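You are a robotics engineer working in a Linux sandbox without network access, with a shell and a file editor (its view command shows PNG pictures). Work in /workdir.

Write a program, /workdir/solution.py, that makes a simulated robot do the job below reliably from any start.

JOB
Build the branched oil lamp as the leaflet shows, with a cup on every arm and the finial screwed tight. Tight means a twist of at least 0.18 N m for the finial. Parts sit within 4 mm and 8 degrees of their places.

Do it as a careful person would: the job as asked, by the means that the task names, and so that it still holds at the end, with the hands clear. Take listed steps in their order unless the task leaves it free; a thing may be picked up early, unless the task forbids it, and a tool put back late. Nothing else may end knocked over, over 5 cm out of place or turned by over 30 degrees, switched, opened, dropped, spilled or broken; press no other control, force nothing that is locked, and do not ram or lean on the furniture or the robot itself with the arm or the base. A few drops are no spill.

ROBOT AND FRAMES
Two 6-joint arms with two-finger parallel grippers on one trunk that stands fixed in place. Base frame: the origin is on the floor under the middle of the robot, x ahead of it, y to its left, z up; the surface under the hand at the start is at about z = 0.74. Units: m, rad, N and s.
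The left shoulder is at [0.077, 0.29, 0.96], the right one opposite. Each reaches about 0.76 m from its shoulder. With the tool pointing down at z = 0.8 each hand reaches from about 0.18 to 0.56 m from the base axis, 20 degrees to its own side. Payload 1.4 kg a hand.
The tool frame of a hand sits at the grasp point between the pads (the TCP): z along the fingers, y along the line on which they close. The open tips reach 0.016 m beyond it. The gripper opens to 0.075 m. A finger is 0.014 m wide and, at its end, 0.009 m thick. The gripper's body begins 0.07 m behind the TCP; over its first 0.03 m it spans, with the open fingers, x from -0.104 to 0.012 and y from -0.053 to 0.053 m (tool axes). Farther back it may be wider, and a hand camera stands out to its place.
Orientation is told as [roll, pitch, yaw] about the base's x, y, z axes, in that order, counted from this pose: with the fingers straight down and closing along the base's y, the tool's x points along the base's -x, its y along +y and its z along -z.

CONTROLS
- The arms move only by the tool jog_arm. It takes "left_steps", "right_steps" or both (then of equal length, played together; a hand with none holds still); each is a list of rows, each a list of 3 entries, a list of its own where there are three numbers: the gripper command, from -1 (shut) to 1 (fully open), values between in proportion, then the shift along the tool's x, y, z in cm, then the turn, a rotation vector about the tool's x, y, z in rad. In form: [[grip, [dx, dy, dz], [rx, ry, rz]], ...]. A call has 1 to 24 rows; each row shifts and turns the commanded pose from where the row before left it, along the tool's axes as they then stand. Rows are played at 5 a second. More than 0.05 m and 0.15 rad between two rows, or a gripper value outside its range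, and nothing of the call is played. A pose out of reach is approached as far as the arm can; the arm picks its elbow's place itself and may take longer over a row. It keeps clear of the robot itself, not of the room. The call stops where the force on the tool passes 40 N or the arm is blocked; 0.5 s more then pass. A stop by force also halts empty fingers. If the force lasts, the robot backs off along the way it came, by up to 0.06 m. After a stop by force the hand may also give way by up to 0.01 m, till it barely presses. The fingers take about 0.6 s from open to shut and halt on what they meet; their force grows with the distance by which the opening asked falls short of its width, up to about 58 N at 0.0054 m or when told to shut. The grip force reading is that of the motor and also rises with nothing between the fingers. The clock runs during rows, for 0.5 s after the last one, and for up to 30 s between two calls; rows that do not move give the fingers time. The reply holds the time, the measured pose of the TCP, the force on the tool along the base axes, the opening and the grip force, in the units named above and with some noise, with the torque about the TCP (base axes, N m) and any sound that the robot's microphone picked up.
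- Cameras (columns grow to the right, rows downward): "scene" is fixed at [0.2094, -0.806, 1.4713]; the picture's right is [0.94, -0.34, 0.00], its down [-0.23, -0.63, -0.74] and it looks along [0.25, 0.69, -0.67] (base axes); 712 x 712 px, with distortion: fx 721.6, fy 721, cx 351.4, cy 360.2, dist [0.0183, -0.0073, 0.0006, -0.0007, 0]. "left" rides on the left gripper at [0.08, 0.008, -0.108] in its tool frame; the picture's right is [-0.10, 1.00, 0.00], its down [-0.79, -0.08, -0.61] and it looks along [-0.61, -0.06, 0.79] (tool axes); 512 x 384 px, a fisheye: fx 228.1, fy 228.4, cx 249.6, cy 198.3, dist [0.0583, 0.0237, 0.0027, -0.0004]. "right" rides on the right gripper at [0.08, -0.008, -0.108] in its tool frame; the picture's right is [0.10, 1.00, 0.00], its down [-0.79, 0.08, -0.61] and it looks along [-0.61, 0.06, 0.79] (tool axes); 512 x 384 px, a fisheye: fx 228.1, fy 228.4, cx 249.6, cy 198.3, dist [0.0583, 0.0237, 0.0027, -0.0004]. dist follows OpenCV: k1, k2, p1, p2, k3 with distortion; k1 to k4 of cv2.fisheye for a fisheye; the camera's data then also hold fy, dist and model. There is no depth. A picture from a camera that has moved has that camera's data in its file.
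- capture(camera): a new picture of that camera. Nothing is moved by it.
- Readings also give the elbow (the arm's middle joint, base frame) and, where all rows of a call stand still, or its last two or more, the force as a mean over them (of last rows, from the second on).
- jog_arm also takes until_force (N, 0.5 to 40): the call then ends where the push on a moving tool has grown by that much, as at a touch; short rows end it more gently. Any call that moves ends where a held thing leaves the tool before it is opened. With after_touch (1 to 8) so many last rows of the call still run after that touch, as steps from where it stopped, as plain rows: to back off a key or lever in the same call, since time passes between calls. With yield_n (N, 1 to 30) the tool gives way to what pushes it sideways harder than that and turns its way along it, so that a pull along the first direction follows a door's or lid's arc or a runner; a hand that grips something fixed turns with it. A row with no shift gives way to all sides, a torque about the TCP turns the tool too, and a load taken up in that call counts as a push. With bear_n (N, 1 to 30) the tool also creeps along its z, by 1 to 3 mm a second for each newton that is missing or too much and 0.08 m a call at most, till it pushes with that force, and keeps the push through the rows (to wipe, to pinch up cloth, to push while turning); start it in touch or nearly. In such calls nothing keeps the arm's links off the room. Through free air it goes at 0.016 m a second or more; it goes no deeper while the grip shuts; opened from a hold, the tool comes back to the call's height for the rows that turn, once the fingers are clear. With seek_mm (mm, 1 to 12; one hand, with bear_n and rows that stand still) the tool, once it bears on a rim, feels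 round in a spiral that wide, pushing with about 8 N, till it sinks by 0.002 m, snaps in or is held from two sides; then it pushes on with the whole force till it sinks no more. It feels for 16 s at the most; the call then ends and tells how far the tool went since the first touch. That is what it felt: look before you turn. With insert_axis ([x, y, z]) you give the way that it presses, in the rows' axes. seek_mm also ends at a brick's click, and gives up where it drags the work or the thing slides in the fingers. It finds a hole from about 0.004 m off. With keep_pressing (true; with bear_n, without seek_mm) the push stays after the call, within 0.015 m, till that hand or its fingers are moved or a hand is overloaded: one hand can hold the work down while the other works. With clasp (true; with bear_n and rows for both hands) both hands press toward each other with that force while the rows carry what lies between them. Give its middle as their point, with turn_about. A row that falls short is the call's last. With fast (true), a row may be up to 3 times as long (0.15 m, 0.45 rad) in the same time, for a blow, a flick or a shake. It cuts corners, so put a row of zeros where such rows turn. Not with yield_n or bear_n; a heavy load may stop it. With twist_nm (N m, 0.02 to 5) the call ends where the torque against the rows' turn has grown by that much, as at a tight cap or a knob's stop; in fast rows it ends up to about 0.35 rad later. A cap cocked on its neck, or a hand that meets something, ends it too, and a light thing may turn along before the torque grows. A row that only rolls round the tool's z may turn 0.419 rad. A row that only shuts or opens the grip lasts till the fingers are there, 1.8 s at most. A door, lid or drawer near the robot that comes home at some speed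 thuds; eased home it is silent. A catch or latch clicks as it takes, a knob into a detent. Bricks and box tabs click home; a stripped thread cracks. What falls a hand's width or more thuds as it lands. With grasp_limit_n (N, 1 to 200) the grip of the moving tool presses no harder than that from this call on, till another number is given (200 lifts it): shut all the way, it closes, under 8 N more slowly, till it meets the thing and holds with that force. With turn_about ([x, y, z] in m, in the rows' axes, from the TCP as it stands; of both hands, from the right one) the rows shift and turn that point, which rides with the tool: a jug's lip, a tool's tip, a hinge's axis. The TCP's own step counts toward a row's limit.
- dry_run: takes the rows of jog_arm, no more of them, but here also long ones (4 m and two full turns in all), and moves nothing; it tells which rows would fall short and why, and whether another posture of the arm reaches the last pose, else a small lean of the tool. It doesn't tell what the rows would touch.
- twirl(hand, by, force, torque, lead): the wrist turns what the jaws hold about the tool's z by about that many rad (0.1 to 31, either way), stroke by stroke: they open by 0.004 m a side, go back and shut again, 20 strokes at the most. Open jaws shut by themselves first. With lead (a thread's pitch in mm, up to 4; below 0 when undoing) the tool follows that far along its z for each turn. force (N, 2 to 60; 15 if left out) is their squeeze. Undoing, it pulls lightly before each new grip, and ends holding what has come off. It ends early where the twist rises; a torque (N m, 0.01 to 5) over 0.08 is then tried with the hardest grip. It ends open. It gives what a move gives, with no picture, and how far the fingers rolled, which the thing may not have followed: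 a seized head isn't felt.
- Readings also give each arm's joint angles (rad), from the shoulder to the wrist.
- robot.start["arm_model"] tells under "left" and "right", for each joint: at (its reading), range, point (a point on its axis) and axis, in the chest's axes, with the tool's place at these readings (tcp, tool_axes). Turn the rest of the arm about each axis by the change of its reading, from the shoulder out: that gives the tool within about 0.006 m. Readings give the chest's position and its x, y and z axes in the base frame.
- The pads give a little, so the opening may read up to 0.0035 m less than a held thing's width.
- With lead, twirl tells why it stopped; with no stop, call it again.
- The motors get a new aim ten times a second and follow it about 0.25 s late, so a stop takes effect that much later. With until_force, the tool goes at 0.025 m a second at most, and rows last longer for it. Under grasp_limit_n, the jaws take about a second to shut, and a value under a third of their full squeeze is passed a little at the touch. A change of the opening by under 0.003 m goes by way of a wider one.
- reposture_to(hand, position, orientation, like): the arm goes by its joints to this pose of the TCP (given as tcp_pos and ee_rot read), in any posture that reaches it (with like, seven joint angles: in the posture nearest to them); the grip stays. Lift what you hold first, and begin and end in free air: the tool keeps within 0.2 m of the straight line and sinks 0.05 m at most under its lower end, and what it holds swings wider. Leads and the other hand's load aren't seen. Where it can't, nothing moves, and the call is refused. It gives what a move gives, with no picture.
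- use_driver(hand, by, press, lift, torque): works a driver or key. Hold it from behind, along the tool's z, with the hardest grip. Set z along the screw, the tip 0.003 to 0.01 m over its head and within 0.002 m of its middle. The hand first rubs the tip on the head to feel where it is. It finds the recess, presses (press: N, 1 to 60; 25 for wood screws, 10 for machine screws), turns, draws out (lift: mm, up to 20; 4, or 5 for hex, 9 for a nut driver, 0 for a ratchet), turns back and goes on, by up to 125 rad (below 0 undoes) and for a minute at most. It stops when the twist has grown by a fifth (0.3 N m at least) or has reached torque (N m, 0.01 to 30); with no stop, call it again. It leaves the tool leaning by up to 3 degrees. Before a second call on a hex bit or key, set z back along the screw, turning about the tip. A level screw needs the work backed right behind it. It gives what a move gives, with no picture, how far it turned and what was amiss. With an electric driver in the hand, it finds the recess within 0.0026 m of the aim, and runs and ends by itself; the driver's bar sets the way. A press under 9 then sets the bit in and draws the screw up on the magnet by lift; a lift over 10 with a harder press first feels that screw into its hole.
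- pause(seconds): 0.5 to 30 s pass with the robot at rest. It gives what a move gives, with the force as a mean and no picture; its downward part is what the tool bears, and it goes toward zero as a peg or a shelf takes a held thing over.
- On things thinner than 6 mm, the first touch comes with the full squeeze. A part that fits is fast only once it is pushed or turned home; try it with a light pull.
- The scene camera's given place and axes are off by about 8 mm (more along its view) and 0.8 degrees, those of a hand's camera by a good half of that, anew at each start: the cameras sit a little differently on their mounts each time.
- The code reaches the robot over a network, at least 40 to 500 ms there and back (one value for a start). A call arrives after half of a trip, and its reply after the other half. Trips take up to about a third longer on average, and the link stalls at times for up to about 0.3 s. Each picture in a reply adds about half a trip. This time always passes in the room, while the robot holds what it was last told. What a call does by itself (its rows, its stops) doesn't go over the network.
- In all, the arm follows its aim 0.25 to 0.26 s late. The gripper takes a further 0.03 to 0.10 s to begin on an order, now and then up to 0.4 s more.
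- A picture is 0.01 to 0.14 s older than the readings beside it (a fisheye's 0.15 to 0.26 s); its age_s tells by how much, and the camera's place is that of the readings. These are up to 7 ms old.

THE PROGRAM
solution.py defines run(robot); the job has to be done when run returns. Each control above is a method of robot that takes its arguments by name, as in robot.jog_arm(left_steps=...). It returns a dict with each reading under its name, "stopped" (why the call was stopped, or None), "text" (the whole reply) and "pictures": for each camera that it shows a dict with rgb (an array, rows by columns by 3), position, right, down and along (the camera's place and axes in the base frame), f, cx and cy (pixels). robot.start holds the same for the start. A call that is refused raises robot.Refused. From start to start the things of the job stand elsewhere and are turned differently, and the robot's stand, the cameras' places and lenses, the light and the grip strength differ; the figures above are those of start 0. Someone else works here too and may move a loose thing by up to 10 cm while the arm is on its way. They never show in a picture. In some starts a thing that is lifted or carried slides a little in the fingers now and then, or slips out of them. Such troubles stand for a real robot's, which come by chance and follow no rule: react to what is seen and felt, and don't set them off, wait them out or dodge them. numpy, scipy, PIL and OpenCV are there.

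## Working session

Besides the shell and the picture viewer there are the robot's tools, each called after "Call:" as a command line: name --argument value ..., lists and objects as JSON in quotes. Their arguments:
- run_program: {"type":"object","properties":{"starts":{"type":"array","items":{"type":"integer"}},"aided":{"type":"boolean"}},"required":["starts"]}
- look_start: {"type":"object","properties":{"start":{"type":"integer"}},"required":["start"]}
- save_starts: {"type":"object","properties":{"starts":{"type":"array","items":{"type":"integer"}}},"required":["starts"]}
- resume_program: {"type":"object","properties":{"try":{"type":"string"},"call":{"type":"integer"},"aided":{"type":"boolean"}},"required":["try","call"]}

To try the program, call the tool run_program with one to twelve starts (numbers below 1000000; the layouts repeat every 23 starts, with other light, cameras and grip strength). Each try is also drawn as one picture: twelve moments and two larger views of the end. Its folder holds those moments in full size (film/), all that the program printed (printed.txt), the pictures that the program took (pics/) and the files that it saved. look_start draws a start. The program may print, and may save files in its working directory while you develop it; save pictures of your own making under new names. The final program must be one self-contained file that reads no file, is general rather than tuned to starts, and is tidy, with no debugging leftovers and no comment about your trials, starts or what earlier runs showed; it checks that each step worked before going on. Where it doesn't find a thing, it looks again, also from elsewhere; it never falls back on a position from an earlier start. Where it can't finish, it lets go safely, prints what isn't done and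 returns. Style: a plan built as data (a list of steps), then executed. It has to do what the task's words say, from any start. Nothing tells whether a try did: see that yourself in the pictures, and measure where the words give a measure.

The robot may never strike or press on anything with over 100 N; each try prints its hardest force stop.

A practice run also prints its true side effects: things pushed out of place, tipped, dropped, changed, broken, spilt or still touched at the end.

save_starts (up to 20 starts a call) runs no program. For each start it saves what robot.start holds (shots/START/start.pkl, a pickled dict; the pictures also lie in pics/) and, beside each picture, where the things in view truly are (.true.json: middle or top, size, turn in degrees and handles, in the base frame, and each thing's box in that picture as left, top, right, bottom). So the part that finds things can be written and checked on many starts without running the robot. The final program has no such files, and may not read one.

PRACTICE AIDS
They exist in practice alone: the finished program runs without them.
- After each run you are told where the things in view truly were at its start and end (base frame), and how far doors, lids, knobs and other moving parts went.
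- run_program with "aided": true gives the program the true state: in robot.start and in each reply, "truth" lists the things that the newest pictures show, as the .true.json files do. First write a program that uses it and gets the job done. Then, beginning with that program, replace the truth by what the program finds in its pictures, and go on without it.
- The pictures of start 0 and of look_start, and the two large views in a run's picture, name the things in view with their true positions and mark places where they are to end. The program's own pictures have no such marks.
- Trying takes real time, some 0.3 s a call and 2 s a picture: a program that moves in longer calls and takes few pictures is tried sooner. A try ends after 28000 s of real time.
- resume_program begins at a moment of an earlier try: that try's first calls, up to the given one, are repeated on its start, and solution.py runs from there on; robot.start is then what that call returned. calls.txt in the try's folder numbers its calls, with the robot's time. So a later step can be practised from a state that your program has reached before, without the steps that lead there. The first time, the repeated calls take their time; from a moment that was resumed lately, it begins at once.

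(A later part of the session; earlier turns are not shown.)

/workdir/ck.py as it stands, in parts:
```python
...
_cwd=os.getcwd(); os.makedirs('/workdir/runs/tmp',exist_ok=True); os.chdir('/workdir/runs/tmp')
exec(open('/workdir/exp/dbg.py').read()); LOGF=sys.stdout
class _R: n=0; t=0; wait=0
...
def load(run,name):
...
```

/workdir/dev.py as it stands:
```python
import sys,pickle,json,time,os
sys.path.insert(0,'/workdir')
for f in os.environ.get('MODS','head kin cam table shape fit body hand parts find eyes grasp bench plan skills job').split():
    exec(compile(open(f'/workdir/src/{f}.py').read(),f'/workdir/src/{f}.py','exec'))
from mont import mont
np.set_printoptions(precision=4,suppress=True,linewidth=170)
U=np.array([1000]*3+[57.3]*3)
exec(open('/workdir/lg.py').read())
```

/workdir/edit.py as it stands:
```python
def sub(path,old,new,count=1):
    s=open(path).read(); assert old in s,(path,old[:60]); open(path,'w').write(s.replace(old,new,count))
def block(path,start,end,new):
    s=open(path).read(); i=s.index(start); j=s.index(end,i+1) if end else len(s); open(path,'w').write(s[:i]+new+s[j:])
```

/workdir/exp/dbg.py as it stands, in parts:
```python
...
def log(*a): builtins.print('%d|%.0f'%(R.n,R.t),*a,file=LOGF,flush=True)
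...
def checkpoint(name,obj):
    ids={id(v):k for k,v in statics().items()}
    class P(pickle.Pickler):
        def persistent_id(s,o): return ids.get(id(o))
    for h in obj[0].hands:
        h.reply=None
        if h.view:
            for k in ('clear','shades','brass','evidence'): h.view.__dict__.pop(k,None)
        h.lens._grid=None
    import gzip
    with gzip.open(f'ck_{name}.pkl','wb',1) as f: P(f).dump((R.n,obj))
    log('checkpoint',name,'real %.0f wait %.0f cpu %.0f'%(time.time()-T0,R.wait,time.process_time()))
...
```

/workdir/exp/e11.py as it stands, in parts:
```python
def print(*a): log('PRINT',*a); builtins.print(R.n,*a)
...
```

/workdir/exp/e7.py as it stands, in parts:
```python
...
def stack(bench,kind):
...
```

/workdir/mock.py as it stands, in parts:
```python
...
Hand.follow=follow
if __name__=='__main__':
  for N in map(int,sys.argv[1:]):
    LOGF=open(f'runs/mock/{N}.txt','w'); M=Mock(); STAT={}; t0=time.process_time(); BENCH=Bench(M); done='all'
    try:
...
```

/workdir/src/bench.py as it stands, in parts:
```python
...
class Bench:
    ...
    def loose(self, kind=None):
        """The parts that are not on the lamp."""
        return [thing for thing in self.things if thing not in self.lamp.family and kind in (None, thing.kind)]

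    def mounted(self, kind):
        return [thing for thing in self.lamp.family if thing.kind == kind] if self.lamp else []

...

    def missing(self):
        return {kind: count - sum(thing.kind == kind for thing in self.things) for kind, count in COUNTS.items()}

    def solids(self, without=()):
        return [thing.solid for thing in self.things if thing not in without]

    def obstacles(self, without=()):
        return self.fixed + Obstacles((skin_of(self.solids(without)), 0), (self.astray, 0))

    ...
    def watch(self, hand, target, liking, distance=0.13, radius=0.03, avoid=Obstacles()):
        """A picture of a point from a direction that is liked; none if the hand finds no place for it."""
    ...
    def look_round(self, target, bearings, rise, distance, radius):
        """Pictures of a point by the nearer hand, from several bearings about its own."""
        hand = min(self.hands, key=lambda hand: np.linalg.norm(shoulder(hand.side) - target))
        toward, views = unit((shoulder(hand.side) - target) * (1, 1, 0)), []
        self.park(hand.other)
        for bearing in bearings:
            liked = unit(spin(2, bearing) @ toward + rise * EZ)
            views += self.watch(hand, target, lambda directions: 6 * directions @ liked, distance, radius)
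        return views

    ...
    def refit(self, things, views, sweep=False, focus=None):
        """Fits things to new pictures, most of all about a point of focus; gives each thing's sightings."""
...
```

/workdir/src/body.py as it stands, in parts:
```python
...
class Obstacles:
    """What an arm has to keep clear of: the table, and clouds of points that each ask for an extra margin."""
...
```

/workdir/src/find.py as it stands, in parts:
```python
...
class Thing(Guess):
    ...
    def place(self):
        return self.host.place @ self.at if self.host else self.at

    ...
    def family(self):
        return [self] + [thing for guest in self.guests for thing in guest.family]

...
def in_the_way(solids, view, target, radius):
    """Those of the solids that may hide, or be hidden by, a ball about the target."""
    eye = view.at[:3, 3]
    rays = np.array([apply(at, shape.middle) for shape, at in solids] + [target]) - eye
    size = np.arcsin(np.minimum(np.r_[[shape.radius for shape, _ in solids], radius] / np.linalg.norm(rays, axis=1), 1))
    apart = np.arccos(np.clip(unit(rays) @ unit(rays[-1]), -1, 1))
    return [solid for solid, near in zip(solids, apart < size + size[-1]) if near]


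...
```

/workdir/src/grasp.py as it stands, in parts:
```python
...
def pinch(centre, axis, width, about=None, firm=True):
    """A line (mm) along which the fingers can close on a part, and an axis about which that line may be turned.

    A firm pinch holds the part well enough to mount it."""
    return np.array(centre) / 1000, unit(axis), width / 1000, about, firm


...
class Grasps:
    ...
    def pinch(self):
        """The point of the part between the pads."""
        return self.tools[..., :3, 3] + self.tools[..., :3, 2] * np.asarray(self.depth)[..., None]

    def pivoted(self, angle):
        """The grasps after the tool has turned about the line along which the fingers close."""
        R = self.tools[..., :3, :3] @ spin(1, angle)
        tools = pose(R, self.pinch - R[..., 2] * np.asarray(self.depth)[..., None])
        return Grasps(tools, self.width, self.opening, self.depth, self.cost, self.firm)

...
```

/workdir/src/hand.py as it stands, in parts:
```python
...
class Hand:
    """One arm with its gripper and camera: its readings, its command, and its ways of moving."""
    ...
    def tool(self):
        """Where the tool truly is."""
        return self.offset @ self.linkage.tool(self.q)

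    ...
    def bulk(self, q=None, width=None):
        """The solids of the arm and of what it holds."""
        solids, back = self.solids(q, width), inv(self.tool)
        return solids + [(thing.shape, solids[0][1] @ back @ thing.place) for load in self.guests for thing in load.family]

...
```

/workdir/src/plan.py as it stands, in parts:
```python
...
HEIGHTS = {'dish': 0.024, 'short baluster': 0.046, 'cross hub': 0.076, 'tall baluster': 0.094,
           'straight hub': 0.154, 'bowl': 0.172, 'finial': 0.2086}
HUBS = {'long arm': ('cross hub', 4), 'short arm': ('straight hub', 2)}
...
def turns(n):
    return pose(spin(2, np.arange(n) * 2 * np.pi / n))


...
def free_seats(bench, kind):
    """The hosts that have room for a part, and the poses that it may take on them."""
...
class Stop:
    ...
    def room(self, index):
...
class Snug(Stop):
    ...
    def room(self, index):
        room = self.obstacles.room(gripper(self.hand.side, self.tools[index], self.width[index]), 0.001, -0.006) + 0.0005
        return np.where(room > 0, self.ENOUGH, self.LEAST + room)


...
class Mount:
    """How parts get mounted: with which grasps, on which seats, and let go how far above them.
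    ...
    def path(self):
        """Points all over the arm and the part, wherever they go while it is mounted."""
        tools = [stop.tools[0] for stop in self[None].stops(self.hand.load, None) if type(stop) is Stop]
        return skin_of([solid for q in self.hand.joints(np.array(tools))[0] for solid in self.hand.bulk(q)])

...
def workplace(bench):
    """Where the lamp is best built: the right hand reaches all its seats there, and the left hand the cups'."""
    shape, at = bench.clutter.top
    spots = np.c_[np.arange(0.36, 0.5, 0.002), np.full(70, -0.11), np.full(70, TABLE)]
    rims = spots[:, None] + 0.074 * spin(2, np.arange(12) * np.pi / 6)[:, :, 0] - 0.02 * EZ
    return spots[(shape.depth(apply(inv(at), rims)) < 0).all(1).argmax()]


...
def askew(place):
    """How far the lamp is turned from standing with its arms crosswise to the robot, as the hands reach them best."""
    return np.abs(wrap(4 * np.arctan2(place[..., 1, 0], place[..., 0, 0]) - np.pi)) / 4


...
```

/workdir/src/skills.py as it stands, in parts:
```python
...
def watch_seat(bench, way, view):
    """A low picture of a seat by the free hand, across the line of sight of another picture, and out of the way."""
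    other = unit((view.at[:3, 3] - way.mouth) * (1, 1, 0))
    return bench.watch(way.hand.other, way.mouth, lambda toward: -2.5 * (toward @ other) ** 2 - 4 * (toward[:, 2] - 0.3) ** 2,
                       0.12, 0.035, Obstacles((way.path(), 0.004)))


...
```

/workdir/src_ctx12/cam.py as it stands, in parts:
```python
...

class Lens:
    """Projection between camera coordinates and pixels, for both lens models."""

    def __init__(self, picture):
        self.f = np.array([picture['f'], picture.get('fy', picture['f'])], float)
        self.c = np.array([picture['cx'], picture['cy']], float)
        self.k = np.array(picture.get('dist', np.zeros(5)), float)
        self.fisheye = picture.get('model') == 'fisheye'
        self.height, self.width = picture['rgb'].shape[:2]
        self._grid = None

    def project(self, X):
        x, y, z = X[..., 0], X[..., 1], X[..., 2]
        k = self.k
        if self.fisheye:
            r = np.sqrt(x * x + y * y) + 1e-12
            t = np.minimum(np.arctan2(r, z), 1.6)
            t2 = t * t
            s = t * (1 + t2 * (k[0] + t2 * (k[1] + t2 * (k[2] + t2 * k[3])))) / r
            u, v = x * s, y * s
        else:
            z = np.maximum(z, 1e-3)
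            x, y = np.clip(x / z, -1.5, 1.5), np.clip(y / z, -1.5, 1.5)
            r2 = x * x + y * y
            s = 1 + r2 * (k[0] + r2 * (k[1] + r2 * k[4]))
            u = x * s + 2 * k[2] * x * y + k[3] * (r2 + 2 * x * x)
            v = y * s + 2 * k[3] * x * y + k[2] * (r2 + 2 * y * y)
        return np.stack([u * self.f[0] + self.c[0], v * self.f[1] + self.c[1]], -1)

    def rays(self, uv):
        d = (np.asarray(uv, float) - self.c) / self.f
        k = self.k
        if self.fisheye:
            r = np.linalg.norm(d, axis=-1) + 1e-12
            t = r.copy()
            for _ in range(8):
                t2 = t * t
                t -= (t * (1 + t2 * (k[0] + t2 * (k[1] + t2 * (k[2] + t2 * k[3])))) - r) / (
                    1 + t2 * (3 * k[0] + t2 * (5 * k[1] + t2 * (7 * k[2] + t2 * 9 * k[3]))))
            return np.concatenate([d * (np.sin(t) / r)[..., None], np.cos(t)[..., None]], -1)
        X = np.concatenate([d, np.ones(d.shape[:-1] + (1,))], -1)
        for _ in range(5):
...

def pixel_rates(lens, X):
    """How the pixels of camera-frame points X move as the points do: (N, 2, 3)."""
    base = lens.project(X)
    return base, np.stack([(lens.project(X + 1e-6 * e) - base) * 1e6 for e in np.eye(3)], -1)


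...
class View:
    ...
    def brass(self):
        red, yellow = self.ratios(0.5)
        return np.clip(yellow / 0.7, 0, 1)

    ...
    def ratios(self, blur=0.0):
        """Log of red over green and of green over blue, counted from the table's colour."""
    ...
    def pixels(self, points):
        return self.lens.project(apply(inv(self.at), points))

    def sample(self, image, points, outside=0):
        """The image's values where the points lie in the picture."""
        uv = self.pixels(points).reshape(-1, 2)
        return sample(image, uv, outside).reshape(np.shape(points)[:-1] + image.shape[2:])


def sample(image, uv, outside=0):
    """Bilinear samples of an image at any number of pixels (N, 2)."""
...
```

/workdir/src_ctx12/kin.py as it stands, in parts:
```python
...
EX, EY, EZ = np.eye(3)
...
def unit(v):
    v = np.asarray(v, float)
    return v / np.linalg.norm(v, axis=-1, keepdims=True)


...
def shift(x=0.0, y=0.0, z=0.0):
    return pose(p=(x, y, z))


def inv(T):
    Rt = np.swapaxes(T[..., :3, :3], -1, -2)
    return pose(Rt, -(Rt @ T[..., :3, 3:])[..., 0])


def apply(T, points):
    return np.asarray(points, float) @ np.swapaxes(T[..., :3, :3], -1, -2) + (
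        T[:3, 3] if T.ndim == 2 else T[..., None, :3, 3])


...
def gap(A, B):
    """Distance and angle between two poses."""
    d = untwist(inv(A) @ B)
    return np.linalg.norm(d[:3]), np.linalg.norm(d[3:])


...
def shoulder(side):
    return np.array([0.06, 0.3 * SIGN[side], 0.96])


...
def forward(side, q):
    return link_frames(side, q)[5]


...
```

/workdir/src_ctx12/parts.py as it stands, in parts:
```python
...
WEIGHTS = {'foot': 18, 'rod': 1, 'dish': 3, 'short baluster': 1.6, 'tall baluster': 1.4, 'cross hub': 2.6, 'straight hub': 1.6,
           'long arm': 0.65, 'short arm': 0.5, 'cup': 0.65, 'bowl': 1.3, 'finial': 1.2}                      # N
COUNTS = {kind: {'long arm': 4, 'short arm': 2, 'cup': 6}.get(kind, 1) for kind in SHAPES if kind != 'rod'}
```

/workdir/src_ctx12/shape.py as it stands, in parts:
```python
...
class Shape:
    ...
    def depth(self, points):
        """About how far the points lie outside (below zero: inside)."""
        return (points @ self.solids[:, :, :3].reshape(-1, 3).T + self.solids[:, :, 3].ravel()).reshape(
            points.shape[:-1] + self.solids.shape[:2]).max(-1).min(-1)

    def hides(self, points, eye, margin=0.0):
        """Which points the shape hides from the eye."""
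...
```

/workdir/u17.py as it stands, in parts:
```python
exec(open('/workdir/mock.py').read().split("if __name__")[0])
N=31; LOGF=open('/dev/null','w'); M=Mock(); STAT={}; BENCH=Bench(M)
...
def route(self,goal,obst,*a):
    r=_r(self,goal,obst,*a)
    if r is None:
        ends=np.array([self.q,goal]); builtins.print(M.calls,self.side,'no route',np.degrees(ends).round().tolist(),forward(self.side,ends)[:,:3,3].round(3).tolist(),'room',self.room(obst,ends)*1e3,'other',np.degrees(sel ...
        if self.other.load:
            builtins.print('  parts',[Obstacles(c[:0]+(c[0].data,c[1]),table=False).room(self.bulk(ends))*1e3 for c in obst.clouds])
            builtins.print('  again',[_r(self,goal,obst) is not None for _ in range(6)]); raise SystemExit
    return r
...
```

```bash
cd /workdir; cat > final.sh <<'E'
#!/bin/bash
cd /workdir; f=""; for m in head kin cam table shape fit body hand parts find eyes grasp bench plan skills job; do f="$f src/$m.py"; done
cat $f | grep -v "^ *log(" > ${1:-solution.py}; python3 -c "import ast;ast.parse(open('${1:-solution.py}').read())"
E
chmod +x final.sh; ./final.sh v/final.py; python3 - <<'E'
import ast,re,collections
src=open('/workdir/v/final.py').read(); t=ast.parse(src)
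names=collections.Counter(re.findall(r'[A-Za-z_]\w*',src))
for n in ast.walk(t):
    if isinstance(n,(ast.FunctionDef,ast.ClassDef)) and names[n.name]<2: print('unused def',n.name)
    if isinstance(n,ast.Name) and isinstance(n.ctx,ast.Store) and names[n.id]<2: print('unused var',n.id,n.lineno)
    if isinstance(n,ast.Attribute) and isinstance(n.ctx,ast.Store) and names[n.attr]<2: print('unused attr',n.attr,n.lineno)
    if isinstance(n,(ast.Import,ast.ImportFrom)):
        for a in n.names:
            if names[(a.asname or a.name)]<2: print('unused import',a.name)
for f in ast.walk(t):
    if isinstance(f,ast.FunctionDef):
        st={n.id for n in ast.walk(f) if isinstance(n,ast.Name) and isinstance(n.ctx,ast.Store)}|{a.arg for a in f.args.args}
        ld={n.id for n in ast.walk(f) if isinstance(n,ast.Name) and isinstance(n.ctx,ast.Load)}
        if st-ld-{'_','self'}: print(f.name,st-ld-{'_','self'})
L=[len(l) for l in src.split('\n')]; print(len(L),'lines; >120:',sum(l>120 for l in L),'>130:',sum(l>130 for l in L),max(L))
E
cat v/mock.txt
```

```text
unused def stated_pose
unused def __len__
thread {'watchers'}
screw {'watchers'}
brass {'red'}
2927 lines; >120: 69 >130: 8 136
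```

```bash
cd /workdir; export OMP_NUM_THREADS=1; python3 - <<'E'
from edit import *
p='src/cam.py'
block(p,"class Lens:","def pixel_rates",'''class Lens:
    """Projection between a fisheye camera's coordinates and its pixels."""

    def __init__(self, picture):
        self.f = np.array([picture['f'], picture['fy']], float)
        self.c = np.array([picture['cx'], picture['cy']], float)
        self.k = np.array(picture['dist'], float)
        self.height, self.width = picture['rgb'].shape[:2]

    def project(self, X):
        x, y, z, k = X[..., 0], X[..., 1], X[..., 2], self.k
        r = np.sqrt(x * x + y * y) + 1e-12
        t = np.minimum(np.arctan2(r, z), 1.6)
        t2 = t * t
        s = t * (1 + t2 * (k[0] + t2 * (k[1] + t2 * (k[2] + t2 * k[3])))) / r
        return np.stack([x * s * self.f[0] + self.c[0], y * s * self.f[1] + self.c[1]], -1)

    def rays(self, uv):
        d, k = (np.asarray(uv, float) - self.c) / self.f, self.k
        r = np.linalg.norm(d, axis=-1) + 1e-12
        t = r.copy()
        for _ in range(8):
            t2 = t * t
            t -= (t * (1 + t2 * (k[0] + t2 * (k[1] + t2 * (k[2] + t2 * k[3])))) - r) / (
                1 + t2 * (3 * k[0] + t2 * (5 * k[1] + t2 * (7 * k[2] + t2 * 9 * k[3]))))
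        return np.concatenate([d * (np.sin(t) / r)[..., None], np.cos(t)[..., None]], -1)

    @cached_property
    def grid(self):
        """The ray of every pixel."""
        return self.rays(np.stack(np.meshgrid(np.arange(self.width), np.arange(self.height)), -1))


''')
sub(p,"""        red, yellow = self.ratios(0.5)
        return np.clip(yellow / 0.7, 0, 1)""","""        return np.clip(self.ratios(0.5)[1] / 0.7, 0, 1)""")
sub('exp/dbg.py',"h.lens._grid=None","h.lens.__dict__.pop('grid',None)")
E
./final.sh v/final.py; awk 'length>124 {print FILENAME":"FNR": "length}' src/*.py | grep -v xxx | wc -l; python3 -c "
import pickle
for n in (0,):
    s=pickle.load(open('shots/0/start.pkl','rb')); print({k:(v if k!='rgb' else 0) for k,v in s['pictures']['left'].items()})
"; grep -v "^ *log(" src/*.py | awk -F: '{f=$1; sub(/^[^:]*:/,""); if (length($0)>125) print f": "$0}'
```

```text
30
{'position': array([0.2259, 0.1419, 1.0995]), 'right': array([ 0.097 ,  0.9953, -0.006 ]), 'down': array([ 0.7857, -0.0729,  0.6143]), 'along': array([ 0.611 , -0.0643, -0.789 ]), 'f': 228.1, 'cx': 249.6, 'cy': 198.3, 'fy': 228.4, 'dist': array([ 0.0583,  0.0237,  0.0027, -0.0004]), 'model': 'fisheye', 'age_s': 0.225, 'rgb': 0}
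src/bench.py:         blockers = [(shape, at) for shape, at in self.solids() * (radius < 0.1) + hand.other.solids(seen=True) + self.clutter.screens
src/bench.py:         for host, seat in sorted(free_seats(self, thing.kind), key=lambda entry: gap(entry[0].place @ entry[1], thing.at)[1]):
src/bench.py:             seen = self.refit(family[:2] + [thing for thing in family if 'hub' in thing.kind or thing.kind in HUBS], views, True)
src/bench.py:             others, near = self.solids([thing]) + self.clutter.screens, None if focus is None else apply(inv(thing.place), focus)
src/bench.py:         """Fits a thing to new pictures, from more first guesses if it seems to have shifted; tells how surely it is there."""
src/bench.py:         near = [thing for thing in self.things if thing.host is None and np.linalg.norm(thing.middle - view.at[:3, 3]) < 0.35]
src/body.py:     (1, (76, 76, (60, 264))), (2, ((-45, 90), 90, (-45, 90))), (2, ((90, 245), 60, (30, 90))), (3, ((-35, 95), 76, (-110, 35))))]
src/eyes.py:                 if not any(shape.hides(apply(inv(at), probes), apply(inv(at), cameras[k, :3, 3])).any() for shape, at in blockers):
src/find.py:             near = [view.sample(view.clear, points) * (np.linalg.norm(points - view.at[:3, 3], axis=-1) < reach) for view in views]
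src/find.py:         self.bare, taken = bare & inside, ndimage.binary_opening(inside & ~bare & (self.grid[..., 0] > 0.24), np.ones((2, 2)))
src/find.py:         return np.clip(((points - self.CORNER)[..., :2] / self.CELL).round().astype(np.int32), 0, np.array(self.bare.shape) - 1)
src/fit.py:         inner, outer = (sample(self.view.shades, (at + side * self.across + shifts[:, None]).reshape(-1, 2)) for side in (-1, 1))
src/grasp.py:     ends = [((0, 0, -0.3), EZ, 30.8), ((0, 0, -11), EX, 7), ((reach, 0, 23.6), EX, 18.8, EZ), ((reach / 2 - 1, 0, 12), EX, reach + 9)]
src/grasp.py:     'tall baluster': [pinch((0, 0, 30), EY, 26.8, EZ), pinch((0, 0, 58), EY, 24.8, EZ), pinch((0, 0, 30), EZ, 60, firm=False)],
src/job.py:         if bench.yaw_known and np.linalg.norm(bench.lamp.at[:3, 3] - workplace(bench)) < distance and askew(bench.lamp.at) < turn:
src/job.py:     hands = [thing.host] if thing.host else sorted(bench.hands, key=lambda hand: np.linalg.norm(shoulder(hand.side) - thing.middle))
src/job.py:         things = bench.held() or sorted(bench.loose(kind), key=lambda thing: np.linalg.norm(thing.middle - bench.lamp.middle))
src/parts.py: WEIGHTS = {'foot': 18, 'rod': 1, 'dish': 3, 'short baluster': 1.6, 'tall baluster': 1.4, 'cross hub': 2.6, 'straight hub': 1.6,
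src/plan.py:         return [(rod, shift(z=HEIGHTS[kind]) @ turn) for rod in bench.mounted('rod') for turn in turns(4 if 'hub' in kind else 72)]
src/plan.py:         return Mount(self.hand, self.kind, self.grasps[k], *(np.asarray(a)[k] for a in (self.hosts, self.seats, self.drop, self.pivot)))
src/plan.py:         seats, hand, grasps = np.reshape([places[host] for host in self.hosts], (-1, 4, 4)) @ self.seats, self.hand, self.grasps
src/skills.py:     return bench.watch(way.hand.other, way.mouth, lambda toward: -2.5 * (toward @ other) ** 2 - 4 * (toward[:, 2] - 0.3) ** 2,
src/skills.py:     """Taps the finial on the rod till it drops on to the thread. That is only a little way, so the rod's top is felt first."""
src/skills.py:     """Lowers a part to a height over its seat, stretch by stretch, wiggling it where it sticks; tells whether it got there."""
src/skills.py:     return np.linalg.norm(off[:2, 3]) < 0.0035 + slack and -0.006 < off[2, 3] < 0.003 + slack and off[2, 2] > np.cos(0.12 + 30 * slack)
```

```bash
cd /workdir; export OMP_NUM_THREADS=1; rm -rf src_t; cp -r src src_t; python3 - <<'E'
from edit import *
def s(f,a,b): sub('src_t/'+f+'.py',a,b)
s('bench',"""        blockers = [(shape, at) for shape, at in self.solids() * (radius < 0.1) + hand.other.solids(seen=True) + self.clutter.screens
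                    if shape.depth(apply(inv(at), target)) > 0.012]
""","""        solids = self.solids() * (radius < 0.1) + hand.other.solids(seen=True) + self.clutter.screens
        blockers = [(shape, at) for shape, at in solids if shape.depth(apply(inv(at), target)) > 0.012]
""")
s('bench',"""        for host, seat in sorted(free_seats(self, thing.kind), key=lambda entry: gap(entry[0].place @ entry[1], thing.at)[1]):
""","""        seats = free_seats(self, thing.kind)
        for host, seat in sorted(seats, key=lambda entry: gap(entry[0].place @ entry[1], thing.at)[1]):
""")
s('bench',"""            seen = self.refit(family[:2] + [thing for thing in family if 'hub' in thing.kind or thing.kind in HUBS], views, True)
""","""            seen = self.refit(family[:2] + [thing for thing in family if thing.kind.endswith(('hub', 'arm'))], views, True)
""")
s('bench',"""            others, near = self.solids([thing]) + self.clutter.screens, None if focus is None else apply(inv(thing.place), focus)
""","""            others = self.solids([thing]) + self.clutter.screens
            near = None if focus is None else apply(inv(thing.place), focus)
""")
s('bench','Fits a thing to new pictures, from more first guesses if it seems to have shifted; tells how surely it is there.','Fits a thing to new pictures, from more first guesses if it has shifted; tells how surely it is there.')
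s('bench',"""        near = [thing for thing in self.things if thing.host is None and np.linalg.norm(thing.middle - view.at[:3, 3]) < 0.35]
""","""        eye = view.at[:3, 3]
        near = [thing for thing in self.things if thing.host is None and np.linalg.norm(thing.middle - eye) < 0.35]
""")
s('body',"""    (1, (76, 76, (60, 264))), (2, ((-45, 90), 90, (-45, 90))), (2, ((90, 245), 60, (30, 90))), (3, ((-35, 95), 76, (-110, 35))))]
""","""    (1, (76, 76, (60, 264))), (2, ((-45, 90), 90, (-45, 90))),
    (2, ((90, 245), 60, (30, 90))), (3, ((-35, 95), 76, (-110, 35))))]
""")
s('eyes',"""                if not any(shape.hides(apply(inv(at), probes), apply(inv(at), cameras[k, :3, 3])).any() for shape, at in blockers):
""","""                eye = cameras[k, :3, 3]
                if not any(shape.hides(apply(inv(at), probes), apply(inv(at), eye)).any() for shape, at in blockers):
""")
s('find',"""            near = [view.sample(view.clear, points) * (np.linalg.norm(points - view.at[:3, 3], axis=-1) < reach) for view in views]
""","""            near = [v.sample(v.clear, points) * (np.linalg.norm(points - v.at[:3, 3], axis=-1) < reach) for v in views]
""")
s('find',"""        self.bare, taken = bare & inside, ndimage.binary_opening(inside & ~bare & (self.grid[..., 0] > 0.24), np.ones((2, 2)))
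""","""        self.bare = bare & inside
        taken = ndimage.binary_opening(inside & ~bare & (self.grid[..., 0] > 0.24), np.ones((2, 2)))
""")
s('find',"""        return np.clip(((points - self.CORNER)[..., :2] / self.CELL).round().astype(np.int32), 0, np.array(self.bare.shape) - 1)
""","""        cells = ((points - self.CORNER)[..., :2] / self.CELL).round().astype(np.int32)
        return np.clip(cells, 0, np.array(self.bare.shape) - 1)
""")
s('fit',"""        inner, outer = (sample(self.view.shades, (at + side * self.across + shifts[:, None]).reshape(-1, 2)) for side in (-1, 1))
""","""        inner, outer = (sample(self.view.shades, (at + side * self.across + shifts[:, None]).reshape(-1, 2))
                        for side in (-1, 1))
""")
s('grasp',"""((0, 0, -11), EX, 7), ((reach, 0, 23.6)""","""((0, 0, -11), EX, 7),
            ((reach, 0, 23.6)""")
s('grasp',"""pinch((0, 0, 58), EY, 24.8, EZ), pinch(""","""pinch((0, 0, 58), EY, 24.8, EZ),
                      pinch(""")
s('job',"""        if bench.yaw_known and np.linalg.norm(bench.lamp.at[:3, 3] - workplace(bench)) < distance and askew(bench.lamp.at) < turn:
""","""        place = bench.lamp.at
        if bench.yaw_known and np.linalg.norm(place[:3, 3] - workplace(bench)) < distance and askew(place) < turn:
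""")
s('job',"""    hands = [thing.host] if thing.host else sorted(bench.hands, key=lambda hand: np.linalg.norm(shoulder(hand.side) - thing.middle))
""","""    hands = [thing.host] if thing.host else bench.nearest_hands(thing.middle)
""")
s('bench',"""        hand = min(self.hands, key=lambda hand: np.linalg.norm(shoulder(hand.side) - target))
""","""        hand = self.nearest_hands(target)[0]
""")
s('bench',"""    def missing(self):""","""    def nearest_hands(self, point):
        return sorted(self.hands, key=lambda hand: np.linalg.norm(shoulder(hand.side) - point))

    def missing(self):""")
s('job',"""sorted(bench.loose(kind), key=lambda thing: np.linalg.norm(thing.middle - bench.lamp.middle))""","""sorted(bench.loose(kind), key=lambda part: np.linalg.norm(part.middle - bench.lamp.middle))""")
s('parts',"""'cross hub': 2.6, 'straight hub': 1.6,
           'long arm'""","""'cross hub': 2.6,
           'straight hub': 1.6, 'long arm'""")
s('parts',"""'finial': 1.2}                      # N""","""'finial': 1.2}      # N""")
s('plan',"""        return [(rod, shift(z=HEIGHTS[kind]) @ turn) for rod in bench.mounted('rod') for turn in turns(4 if 'hub' in kind else 72)]
""","""        seats = shift(z=HEIGHTS[kind]) @ turns(4 if 'hub' in kind else 72)
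        return [(rod, seat) for rod in bench.mounted('rod') for seat in seats]
""")
s('plan',"""        return Mount(self.hand, self.kind, self.grasps[k], *(np.asarray(a)[k] for a in (self.hosts, self.seats, self.drop, self.pivot)))
""","""        columns = self.hosts, self.seats, self.drop, self.pivot
        return Mount(self.hand, self.kind, self.grasps[k], *(np.asarray(column)[k] for column in columns))
""")
s('plan',"""        seats, hand, grasps = np.reshape([places[host] for host in self.hosts], (-1, 4, 4)) @ self.seats, self.hand, self.grasps
        after, turning = grasps.pivoted(self.pivot), self.turning
""","""        seats = np.reshape([places[host] for host in self.hosts], (-1, 4, 4)) @ self.seats
        hand, grasps, after, turning = self.hand, self.grasps, self.grasps.pivoted(self.pivot), self.turning
""")
s('skills',"""    other = unit((view.at[:3, 3] - way.mouth) * (1, 1, 0))
    return bench.watch(way.hand.other, way.mouth, lambda toward: -2.5 * (toward @ other) ** 2 - 4 * (toward[:, 2] - 0.3) ** 2,
                       0.12, 0.035, Obstacles((way.path(), 0.004)))
""","""    def liking(toward):
        return -2.5 * (toward @ sight) ** 2 - 4 * (toward[:, 2] - 0.3) ** 2

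    sight = unit((view.at[:3, 3] - way.mouth) * (1, 1, 0))
    return bench.watch(way.hand.other, way.mouth, liking, 0.12, 0.035, Obstacles((way.path(), 0.004)))
""")
s('skills',"That is only a little way, so the rod's top is felt first.","The drop is small, so the rod's top is felt first.")
s('skills',"stretch by stretch, wiggling it where it sticks; tells whether it got there.","bit by bit, wiggling it where it sticks; tells whether it got there.")
s('skills',"""    return np.linalg.norm(off[:2, 3]) < 0.0035 + slack and -0.006 < off[2, 3] < 0.003 + slack and off[2, 2] > np.cos(0.12 + 30 * slack)
""","""    return (np.linalg.norm(off[:2, 3]) < 0.0035 + slack and -0.006 < off[2, 3] < 0.003 + slack
            and off[2, 2] > np.cos(0.12 + 30 * slack))
""")
E
cp src_t/*.py src/; rm -rf src_t;  grep -v "^ *log(" src/*.py | awk -F: '{f=$1; sub(/^[^:]*:/,""); if (length($0)>125) print f": "$0}'; ./final.sh v/final.py; sleep 500; cat v/mock.txt
```

```text
24 all calls 594 rows 6687 pics 299 cpu 77 {'pick': 25, 'tight': 29, 'put_down': 6, 'slide': 1, 'hand_over': 5}
23 all calls 617 rows 6973 pics 299 cpu 85 {'pick': 24, 'tight': 29, 'put_down': 5, 'slide': 1, 'hand_over': 6}
26 FAIL [mount long arm 4 of 4] calls 245 rows 2666 pics 107 cpu 43 {'slide': 1, 'pick': 9, 'hand_over': 2, 'tight': 3, 'put_down': 3}
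25 all calls 657 rows 7288 pics 313 cpu 114 {'slide': 2, 'pick': 26, 'hand_over': 6, 'put_down': 7, 'tight': 30}
28 all calls 634 rows 7059 pics 314 cpu 96 {'pick': 27, 'tight': 31, 'put_down': 8, 'slide': 1, 'hand_over': 6}
27 all calls 652 rows 7260 pics 320 cpu 162 {'pick': 28, 'tight': 29, 'put_down': 9, 'slide': 1, 'hand_over': 6}
29 all calls 603 rows 6708 pics 300 cpu 68 {'pick': 24, 'put_down': 5, 'slide': 1, 'hand_over': 6, 'tight': 28}
30 all calls 693 rows 7593 pics 335 cpu 120 {'slide': 1, 'pick': 31, 'hand_over': 6, 'tight': 39, 'put_down': 12}
31 all calls 614 rows 6975 pics 304 cpu 89 {'pick': 26, 'put_down': 7, 'tight': 29, 'slide': 1, 'hand_over': 5}
33 all calls 603 rows 6701 pics 299 cpu 108 {'pick': 24, 'put_down': 5, 'tight': 30, 'slide': 1, 'hand_over': 6}
```

```bash
cd /workdir; cat v/mock.txt; pgrep -af mock.py; tail -30 runs/mock/26.txt | cut -c1-200
```

```text
24 all calls 594 rows 6687 pics 299 cpu 77 {'pick': 25, 'tight': 29, 'put_down': 6, 'slide': 1, 'hand_over': 5}
23 all calls 617 rows 6973 pics 299 cpu 85 {'pick': 24, 'tight': 29, 'put_down': 5, 'slide': 1, 'hand_over': 6}
26 FAIL [mount long arm 4 of 4] calls 245 rows 2666 pics 107 cpu 43 {'slide': 1, 'pick': 9, 'hand_over': 2, 'tight': 3, 'put_down': 3}
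25 all calls 657 rows 7288 pics 313 cpu 114 {'slide': 2, 'pick': 26, 'hand_over': 6, 'put_down': 7, 'tight': 30}
28 all calls 634 rows 7059 pics 314 cpu 96 {'pick': 27, 'tight': 31, 'put_down': 8, 'slide': 1, 'hand_over': 6}
27 all calls 652 rows 7260 pics 320 cpu 162 {'pick': 28, 'tight': 29, 'put_down': 9, 'slide': 1, 'hand_over': 6}
29 all calls 603 rows 6708 pics 300 cpu 68 {'pick': 24, 'put_down': 5, 'slide': 1, 'hand_over': 6, 'tight': 28}
30 all calls 693 rows 7593 pics 335 cpu 120 {'slide': 1, 'pick': 31, 'hand_over': 6, 'tight': 39, 'put_down': 12}
31 all calls 614 rows 6975 pics 304 cpu 89 {'pick': 26, 'put_down': 7, 'tight': 29, 'slide': 1, 'hand_over': 5}
33 all calls 603 rows 6701 pics 299 cpu 108 {'pick': 24, 'put_down': 5, 'tight': 30, 'slide': 1, 'hand_over': 6}
34 all calls 618 rows 6966 pics 304 cpu 118 {'slide': 1, 'pick': 26, 'hand_over': 5, 'tight': 33, 'put_down': 7}
32 all calls 929 rows 9849 pics 425 cpu 296 {'pick': 49, 'put_down': 30, 'slide': 1, 'tight': 42, 'hand_over': 6}
6100 xargs -n1 -P2 python3 mock.py
218   width 18.8 of 18.8
219    pick left long arm[0.43 0.14] cpu 0.1 
219    plan_stagings left long arm[0.43 0.14] cpu 0.2 94
225    put_down left cpu 0.1 
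225    plan_direct left long arm[0.43 0.14] cpu 0.0 0
225    plan_direct right long arm[0.43 0.14] cpu 0.0 0
225    plan_pass left long arm[0.43 0.14] cpu 2.1 True
231   width 6.9 of 6.9
232    pick left long arm[0.44 0.14] cpu 0.1 
232    plan_direct left long arm[0.44 0.14] cpu 0.0 0
232    plan_pass left long arm[0.44 0.14] cpu 0.9 True
235 mount long arm 4 of 4: the right hand finds no way
235 find the parts
235 place the foot
235 mount dish 1 of 1
235 mount short baluster 1 of 1
235 mount cross hub 1 of 1
235 mount long arm 1 of 4
235 mount long arm 2 of 4
235 mount long arm 3 of 4
235 mount long arm 4 of 4
235    plan_direct left long arm[0.45 0.13] cpu 0.0 0
235    plan_pass left long arm[0.45 0.13] cpu 0.9 
235    plan_direct left long arm[0.45 0.13] cpu 0.0 0
235    plan_pass left long arm[0.45 0.13] cpu 1.2 True
237 mount long arm 4 of 4: the right hand finds no way
237    plan_stagings left long arm[0.53 0.11] cpu 0.1 50
241    WARN glide room -3.1 left let_go put_down
243    WARN glide room -1.5 left let_go put_down
244    put_down left cpu 0.1 
```

```bash
cd /workdir; export OMP_NUM_THREADS=1; cat > u27.py <<'E'
src=open('/workdir/mock.py').read().replace("runs/mock/{N}","runs/mock/x{N}")
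a,b_=src.split("if __name__=='__main__':")
exec(a)
_route=Hand.route
def route(self,goal,obstacles,margin=0.012):
    r=_route(self,goal,obstacles,margin)
    if r is None:
        ends=np.array([self.q,goal])
        builtins.print(M.calls,self.side,'no route',np.degrees(ends).round(),'room',self.room(obstacles,ends)*1e3,'tool',forward(self.side,ends)[:,:3,3],'z',forward(self.side,ends)[:,:3,2],'other',self.other.tool[:3,3],self.other.tool[:3,2])
        for c in obstacles.clouds:
            o=Obstacles(table=False); o.clouds=[c]; builtins.print('   ',len(c[0].data),c[1],[ (o.room([s],0.05,-1)*1e3).round().tolist() for s in self.bulk(ends)])
        pickle.dump((self.q,goal,self.other.q),open('v/noroute.pkl','wb'))
    return r
Hand.route=route
exec("if 1:"+b_)
E
timeout 500 python3 u27.py 26 2>&1 | cut -c1-260 | head -60
```

```text
235 right no route [[-50. -10. 100.  65.  90.   0.]
 [ 63.  44.  93.   2. 116. -93.]] room [30.    -3.956] tool [[ 0.2389 -0.5133  1.0435]
 [ 0.4088  0.1389  0.86  ]] z [[ 0.2707 -0.3209 -0.9076]
 [ 0.6617  0.3276 -0.6744]] other [0.4559 0.1218 0.8663] [-0.173  -0.3435 -0.9231]
    19352 0.001 [[50.0, 50.0], [50.0, 50.0], [50.0, 50.0], [50.0, 50.0], [50.0, 50.0], [50.0, 50.0], [50.0, 50.0], [50.0, 50.0], [50.0, 50.0], [50.0, 50.0]]
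    5037 0 [[50.0, 50.0], [50.0, 50.0], [50.0, 50.0], [50.0, 50.0], [50.0, 50.0], [50.0, 50.0], [50.0, 27.0], [50.0, 20.0], [50.0, 50.0], [50.0, 50.0]]
    10434 0 [[50.0, 50.0], [50.0, 50.0], [50.0, 50.0], [50.0, 50.0], [50.0, 20.0], [50.0, 20.0], [50.0, 50.0], [50.0, 50.0], [50.0, 50.0], [50.0, 50.0]]
    1873 0.015 [[50.0, 2.0], [50.0, 50.0], [50.0, 16.0], [50.0, 6.0], [50.0, -4.0], [50.0, 8.0], [50.0, 50.0], [50.0, 50.0], [50.0, 50.0], [50.0, 34.0]]
235 right no route [[-50. -10. 100.  65.  90.   0.]
 [ 63.  44.  93.   2. 116. -93.]] room [30.    -3.956] tool [[ 0.2389 -0.5133  1.0435]
 [ 0.4088  0.1389  0.86  ]] z [[ 0.2707 -0.3209 -0.9076]
 [ 0.6617  0.3276 -0.6744]] other [0.4559 0.1218 0.8663] [-0.173  -0.3435 -0.9231]
    19352 0.001 [[50.0, 50.0], [50.0, 50.0], [50.0, 50.0], [50.0, 50.0], [50.0, 50.0], [50.0, 50.0], [50.0, 50.0], [50.0, 50.0], [50.0, 50.0], [50.0, 50.0]]
    5037 0 [[50.0, 50.0], [50.0, 50.0], [50.0, 50.0], [50.0, 50.0], [50.0, 50.0], [50.0, 50.0], [50.0, 27.0], [50.0, 20.0], [50.0, 50.0], [50.0, 50.0]]
    10434 0 [[50.0, 50.0], [50.0, 50.0], [50.0, 50.0], [50.0, 50.0], [50.0, 20.0], [50.0, 20.0], [50.0, 50.0], [50.0, 50.0], [50.0, 50.0], [50.0, 50.0]]
    1873 0.015 [[50.0, 2.0], [50.0, 50.0], [50.0, 16.0], [50.0, 6.0], [50.0, -4.0], [50.0, 8.0], [50.0, 50.0], [50.0, 50.0], [50.0, 50.0], [50.0, 34.0]]
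235 right no route [[-50. -10. 100.  65.  90.   0.]
 [ 63.  44.  93.   2. 116. -93.]] room [30.    -3.956] tool [[ 0.2389 -0.5133  1.0435]
 [ 0.4088  0.1389  0.86  ]] z [[ 0.2707 -0.3209 -0.9076]
 [ 0.6617  0.3276 -0.6744]] other [0.4559 0.1218 0.8663] [-0.173  -0.3435 -0.9231]
    19352 0.001 [[50.0, 50.0], [50.0, 50.0], [50.0, 50.0], [50.0, 50.0], [50.0, 50.0], [50.0, 50.0], [50.0, 50.0], [50.0, 50.0], [50.0, 50.0], [50.0, 50.0]]
    5037 0 [[50.0, 50.0], [50.0, 50.0], [50.0, 50.0], [50.0, 50.0], [50.0, 50.0], [50.0, 50.0], [50.0, 27.0], [50.0, 20.0], [50.0, 50.0], [50.0, 50.0]]
    10434 0 [[50.0, 50.0], [50.0, 50.0], [50.0, 50.0], [50.0, 50.0], [50.0, 20.0], [50.0, 20.0], [50.0, 50.0], [50.0, 50.0], [50.0, 50.0], [50.0, 50.0]]
    1873 0.015 [[50.0, 2.0], [50.0, 50.0], [50.0, 16.0], [50.0, 6.0], [50.0, -4.0], [50.0, 8.0], [50.0, 50.0], [50.0, 50.0], [50.0, 50.0], [50.0, 34.0]]
235 right no route [[-50. -10. 100.  65.  90.   0.]
 [ 63.  44.  93.   2. 116. -93.]] room [30.    -3.956] tool [[ 0.2389 -0.5133  1.0435]
 [ 0.4088  0.1389  0.86  ]] z [[ 0.2707 -0.3209 -0.9076]
 [ 0.6617  0.3276 -0.6744]] other [0.4559 0.1218 0.8663] [-0.173  -0.3435 -0.9231]
    19352 0.001 [[50.0, 50.0], [50.0, 50.0], [50.0, 50.0], [50.0, 50.0], [50.0, 50.0], [50.0, 50.0], [50.0, 50.0], [50.0, 50.0], [50.0, 50.0], [50.0, 50.0]]
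    5037 0 [[50.0, 50.0], [50.0, 50.0], [50.0, 50.0], [50.0, 50.0], [50.0, 50.0], [50.0, 50.0], [50.0, 27.0], [50.0, 20.0], [50.0, 50.0], [50.0, 50.0]]
    10434 0 [[50.0, 50.0], [50.0, 50.0], [50.0, 50.0], [50.0, 50.0], [50.0, 20.0], [50.0, 20.0], [50.0, 50.0], [50.0, 50.0], [50.0, 50.0], [50.0, 50.0]]
    1873 0.015 [[50.0, 2.0], [50.0, 50.0], [50.0, 16.0], [50.0, 6.0], [50.0, -4.0], [50.0, 8.0], [50.0, 50.0], [50.0, 50.0], [50.0, 50.0], [50.0, 34.0]]
235 right no route [[-50. -10. 100.  65.  90.   0.]
 [ 63.  44.  93.   2. 116. -93.]] room [30.    -3.956] tool [[ 0.2389 -0.5133  1.0435]
 [ 0.4088  0.1389  0.86  ]] z [[ 0.2707 -0.3209 -0.9076]
 [ 0.6617  0.3276 -0.6744]] other [0.4559 0.1218 0.8663] [-0.173  -0.3435 -0.9231]
    19352 0.001 [[50.0, 50.0], [50.0, 50.0], [50.0, 50.0], [50.0, 50.0], [50.0, 50.0], [50.0, 50.0], [50.0, 50.0], [50.0, 50.0], [50.0, 50.0], [50.0, 50.0]]
    5037 0 [[50.0, 50.0], [50.0, 50.0], [50.0, 50.0], [50.0, 50.0], [50.0, 50.0], [50.0, 50.0], [50.0, 27.0], [50.0, 20.0], [50.0, 50.0], [50.0, 50.0]]
    10434 0 [[50.0, 50.0], [50.0, 50.0], [50.0, 50.0], [50.0, 50.0], [50.0, 20.0], [50.0, 20.0], [50.0, 50.0], [50.0, 50.0], [50.0, 50.0], [50.0, 50.0]]
    1873 0.015 [[50.0, 2.0], [50.0, 50.0], [50.0, 16.0], [50.0, 6.0], [50.0, -4.0], [50.0, 8.0], [50.0, 50.0], [50.0, 50.0], [50.0, 50.0], [50.0, 34.0]]
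235 right no route [[-50. -10. 100.  65.  90.   0.]
 [ 63.  44.  93.   2. 116. -93.]] room [30.    -3.956] tool [[ 0.2389 -0.5133  1.0435]
 [ 0.4088  0.1389  0.86  ]] z [[ 0.2707 -0.3209 -0.9076]
 [ 0.6617  0.3276 -0.6744]] other [0.4559 0.1218 0.8663] [-0.173  -0.3435 -0.9231]
    19352 0.001 [[50.0, 50.0], [50.0, 50.0], [50.0, 50.0], [50.0, 50.0], [50.0, 50.0], [50.0, 50.0], [50.0, 50.0], [50.0, 50.0], [50.0, 50.0], [50.0, 50.0]]
    5037 0 [[50.0, 50.0], [50.0, 50.0], [50.0, 50.0], [50.0, 50.0], [50.0, 50.0], [50.0, 50.0], [50.0, 27.0], [50.0, 20.0], [50.0, 50.0], [50.0, 50.0]]
    10434 0 [[50.0, 50.0], [50.0, 50.0], [50.0, 50.0], [50.0, 50.0], [50.0, 20.0], [50.0, 20.0], [50.0, 50.0], [50.0, 50.0], [50.0, 50.0], [50.0, 50.0]]
    1873 0.015 [[50.0, 2.0], [50.0, 50.0], [50.0, 16.0], [50.0, 6.0], [50.0, -4.0], [50.0, 8.0], [50.0, 50.0], [50.0, 50.0], [50.0, 50.0], [50.0, 34.0]]
237 right no route [[ -50.  -10.  100.   65.   90.    0.]
 [  60.   60.   88.  -43.  138. -102.]] room [30.     -0.9549] tool [[ 0.2389 -0.5133  1.0435]
 [ 0.4816  0.1296  0.8929]] z [[ 0.2707 -0.3209 -0.9076]
 [ 0.9676  0.1954 -0.1601]] other [0.5157 0.0952 0.9123] [ 0.2587 -0.0679 -0.9636]
    19352 0.001 [[50.0, 50.0], [50.0, 50.0], [50.0, 50.0], [50.0, 50.0], [50.0, 50.0], [50.0, 50.0], [50.0, 50.0], [50.0, 50.0], [50.0, 50.0], [50.0, 50.0]]
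    5037 0 [[50.0, 50.0], [50.0, 50.0], [50.0, 50.0], [50.0, 50.0], [50.0, 50.0], [50.0, 50.0], [50.0, 37.0], [50.0, 30.0], [50.0, 50.0], [50.0, 36.0]]
    10434 0 [[50.0, 50.0], [50.0, 50.0], [50.0, 50.0], [50.0, 50.0], [50.0, 22.0], [50.0, 22.0], [50.0, 50.0], [50.0, 50.0], [50.0, 50.0], [50.0, 26.0]]
    1873 0.015 [[50.0, 5.0], [50.0, 50.0], [50.0, 16.0], [50.0, 6.0], [50.0, -1.0], [50.0, 9.0], [50.0, 50.0], [50.0, 50.0], [50.0, 50.0], [50.0, 50.0]]
237 right no route [[ -50.  -10.  100.   65.   90.    0.]
 [  60.   60.   88.  -43.  138. -102.]] room [30.     -0.9549] tool [[ 0.2389 -0.5133  1.0435]
 [ 0.4816  0.1296  0.8929]] z [[ 0.2707 -0.3209 -0.9076]
 [ 0.9676  0.1954 -0.1601]] other [0.5157 0.0952 0.9123] [ 0.2587 -0.0679 -0.9636]
```

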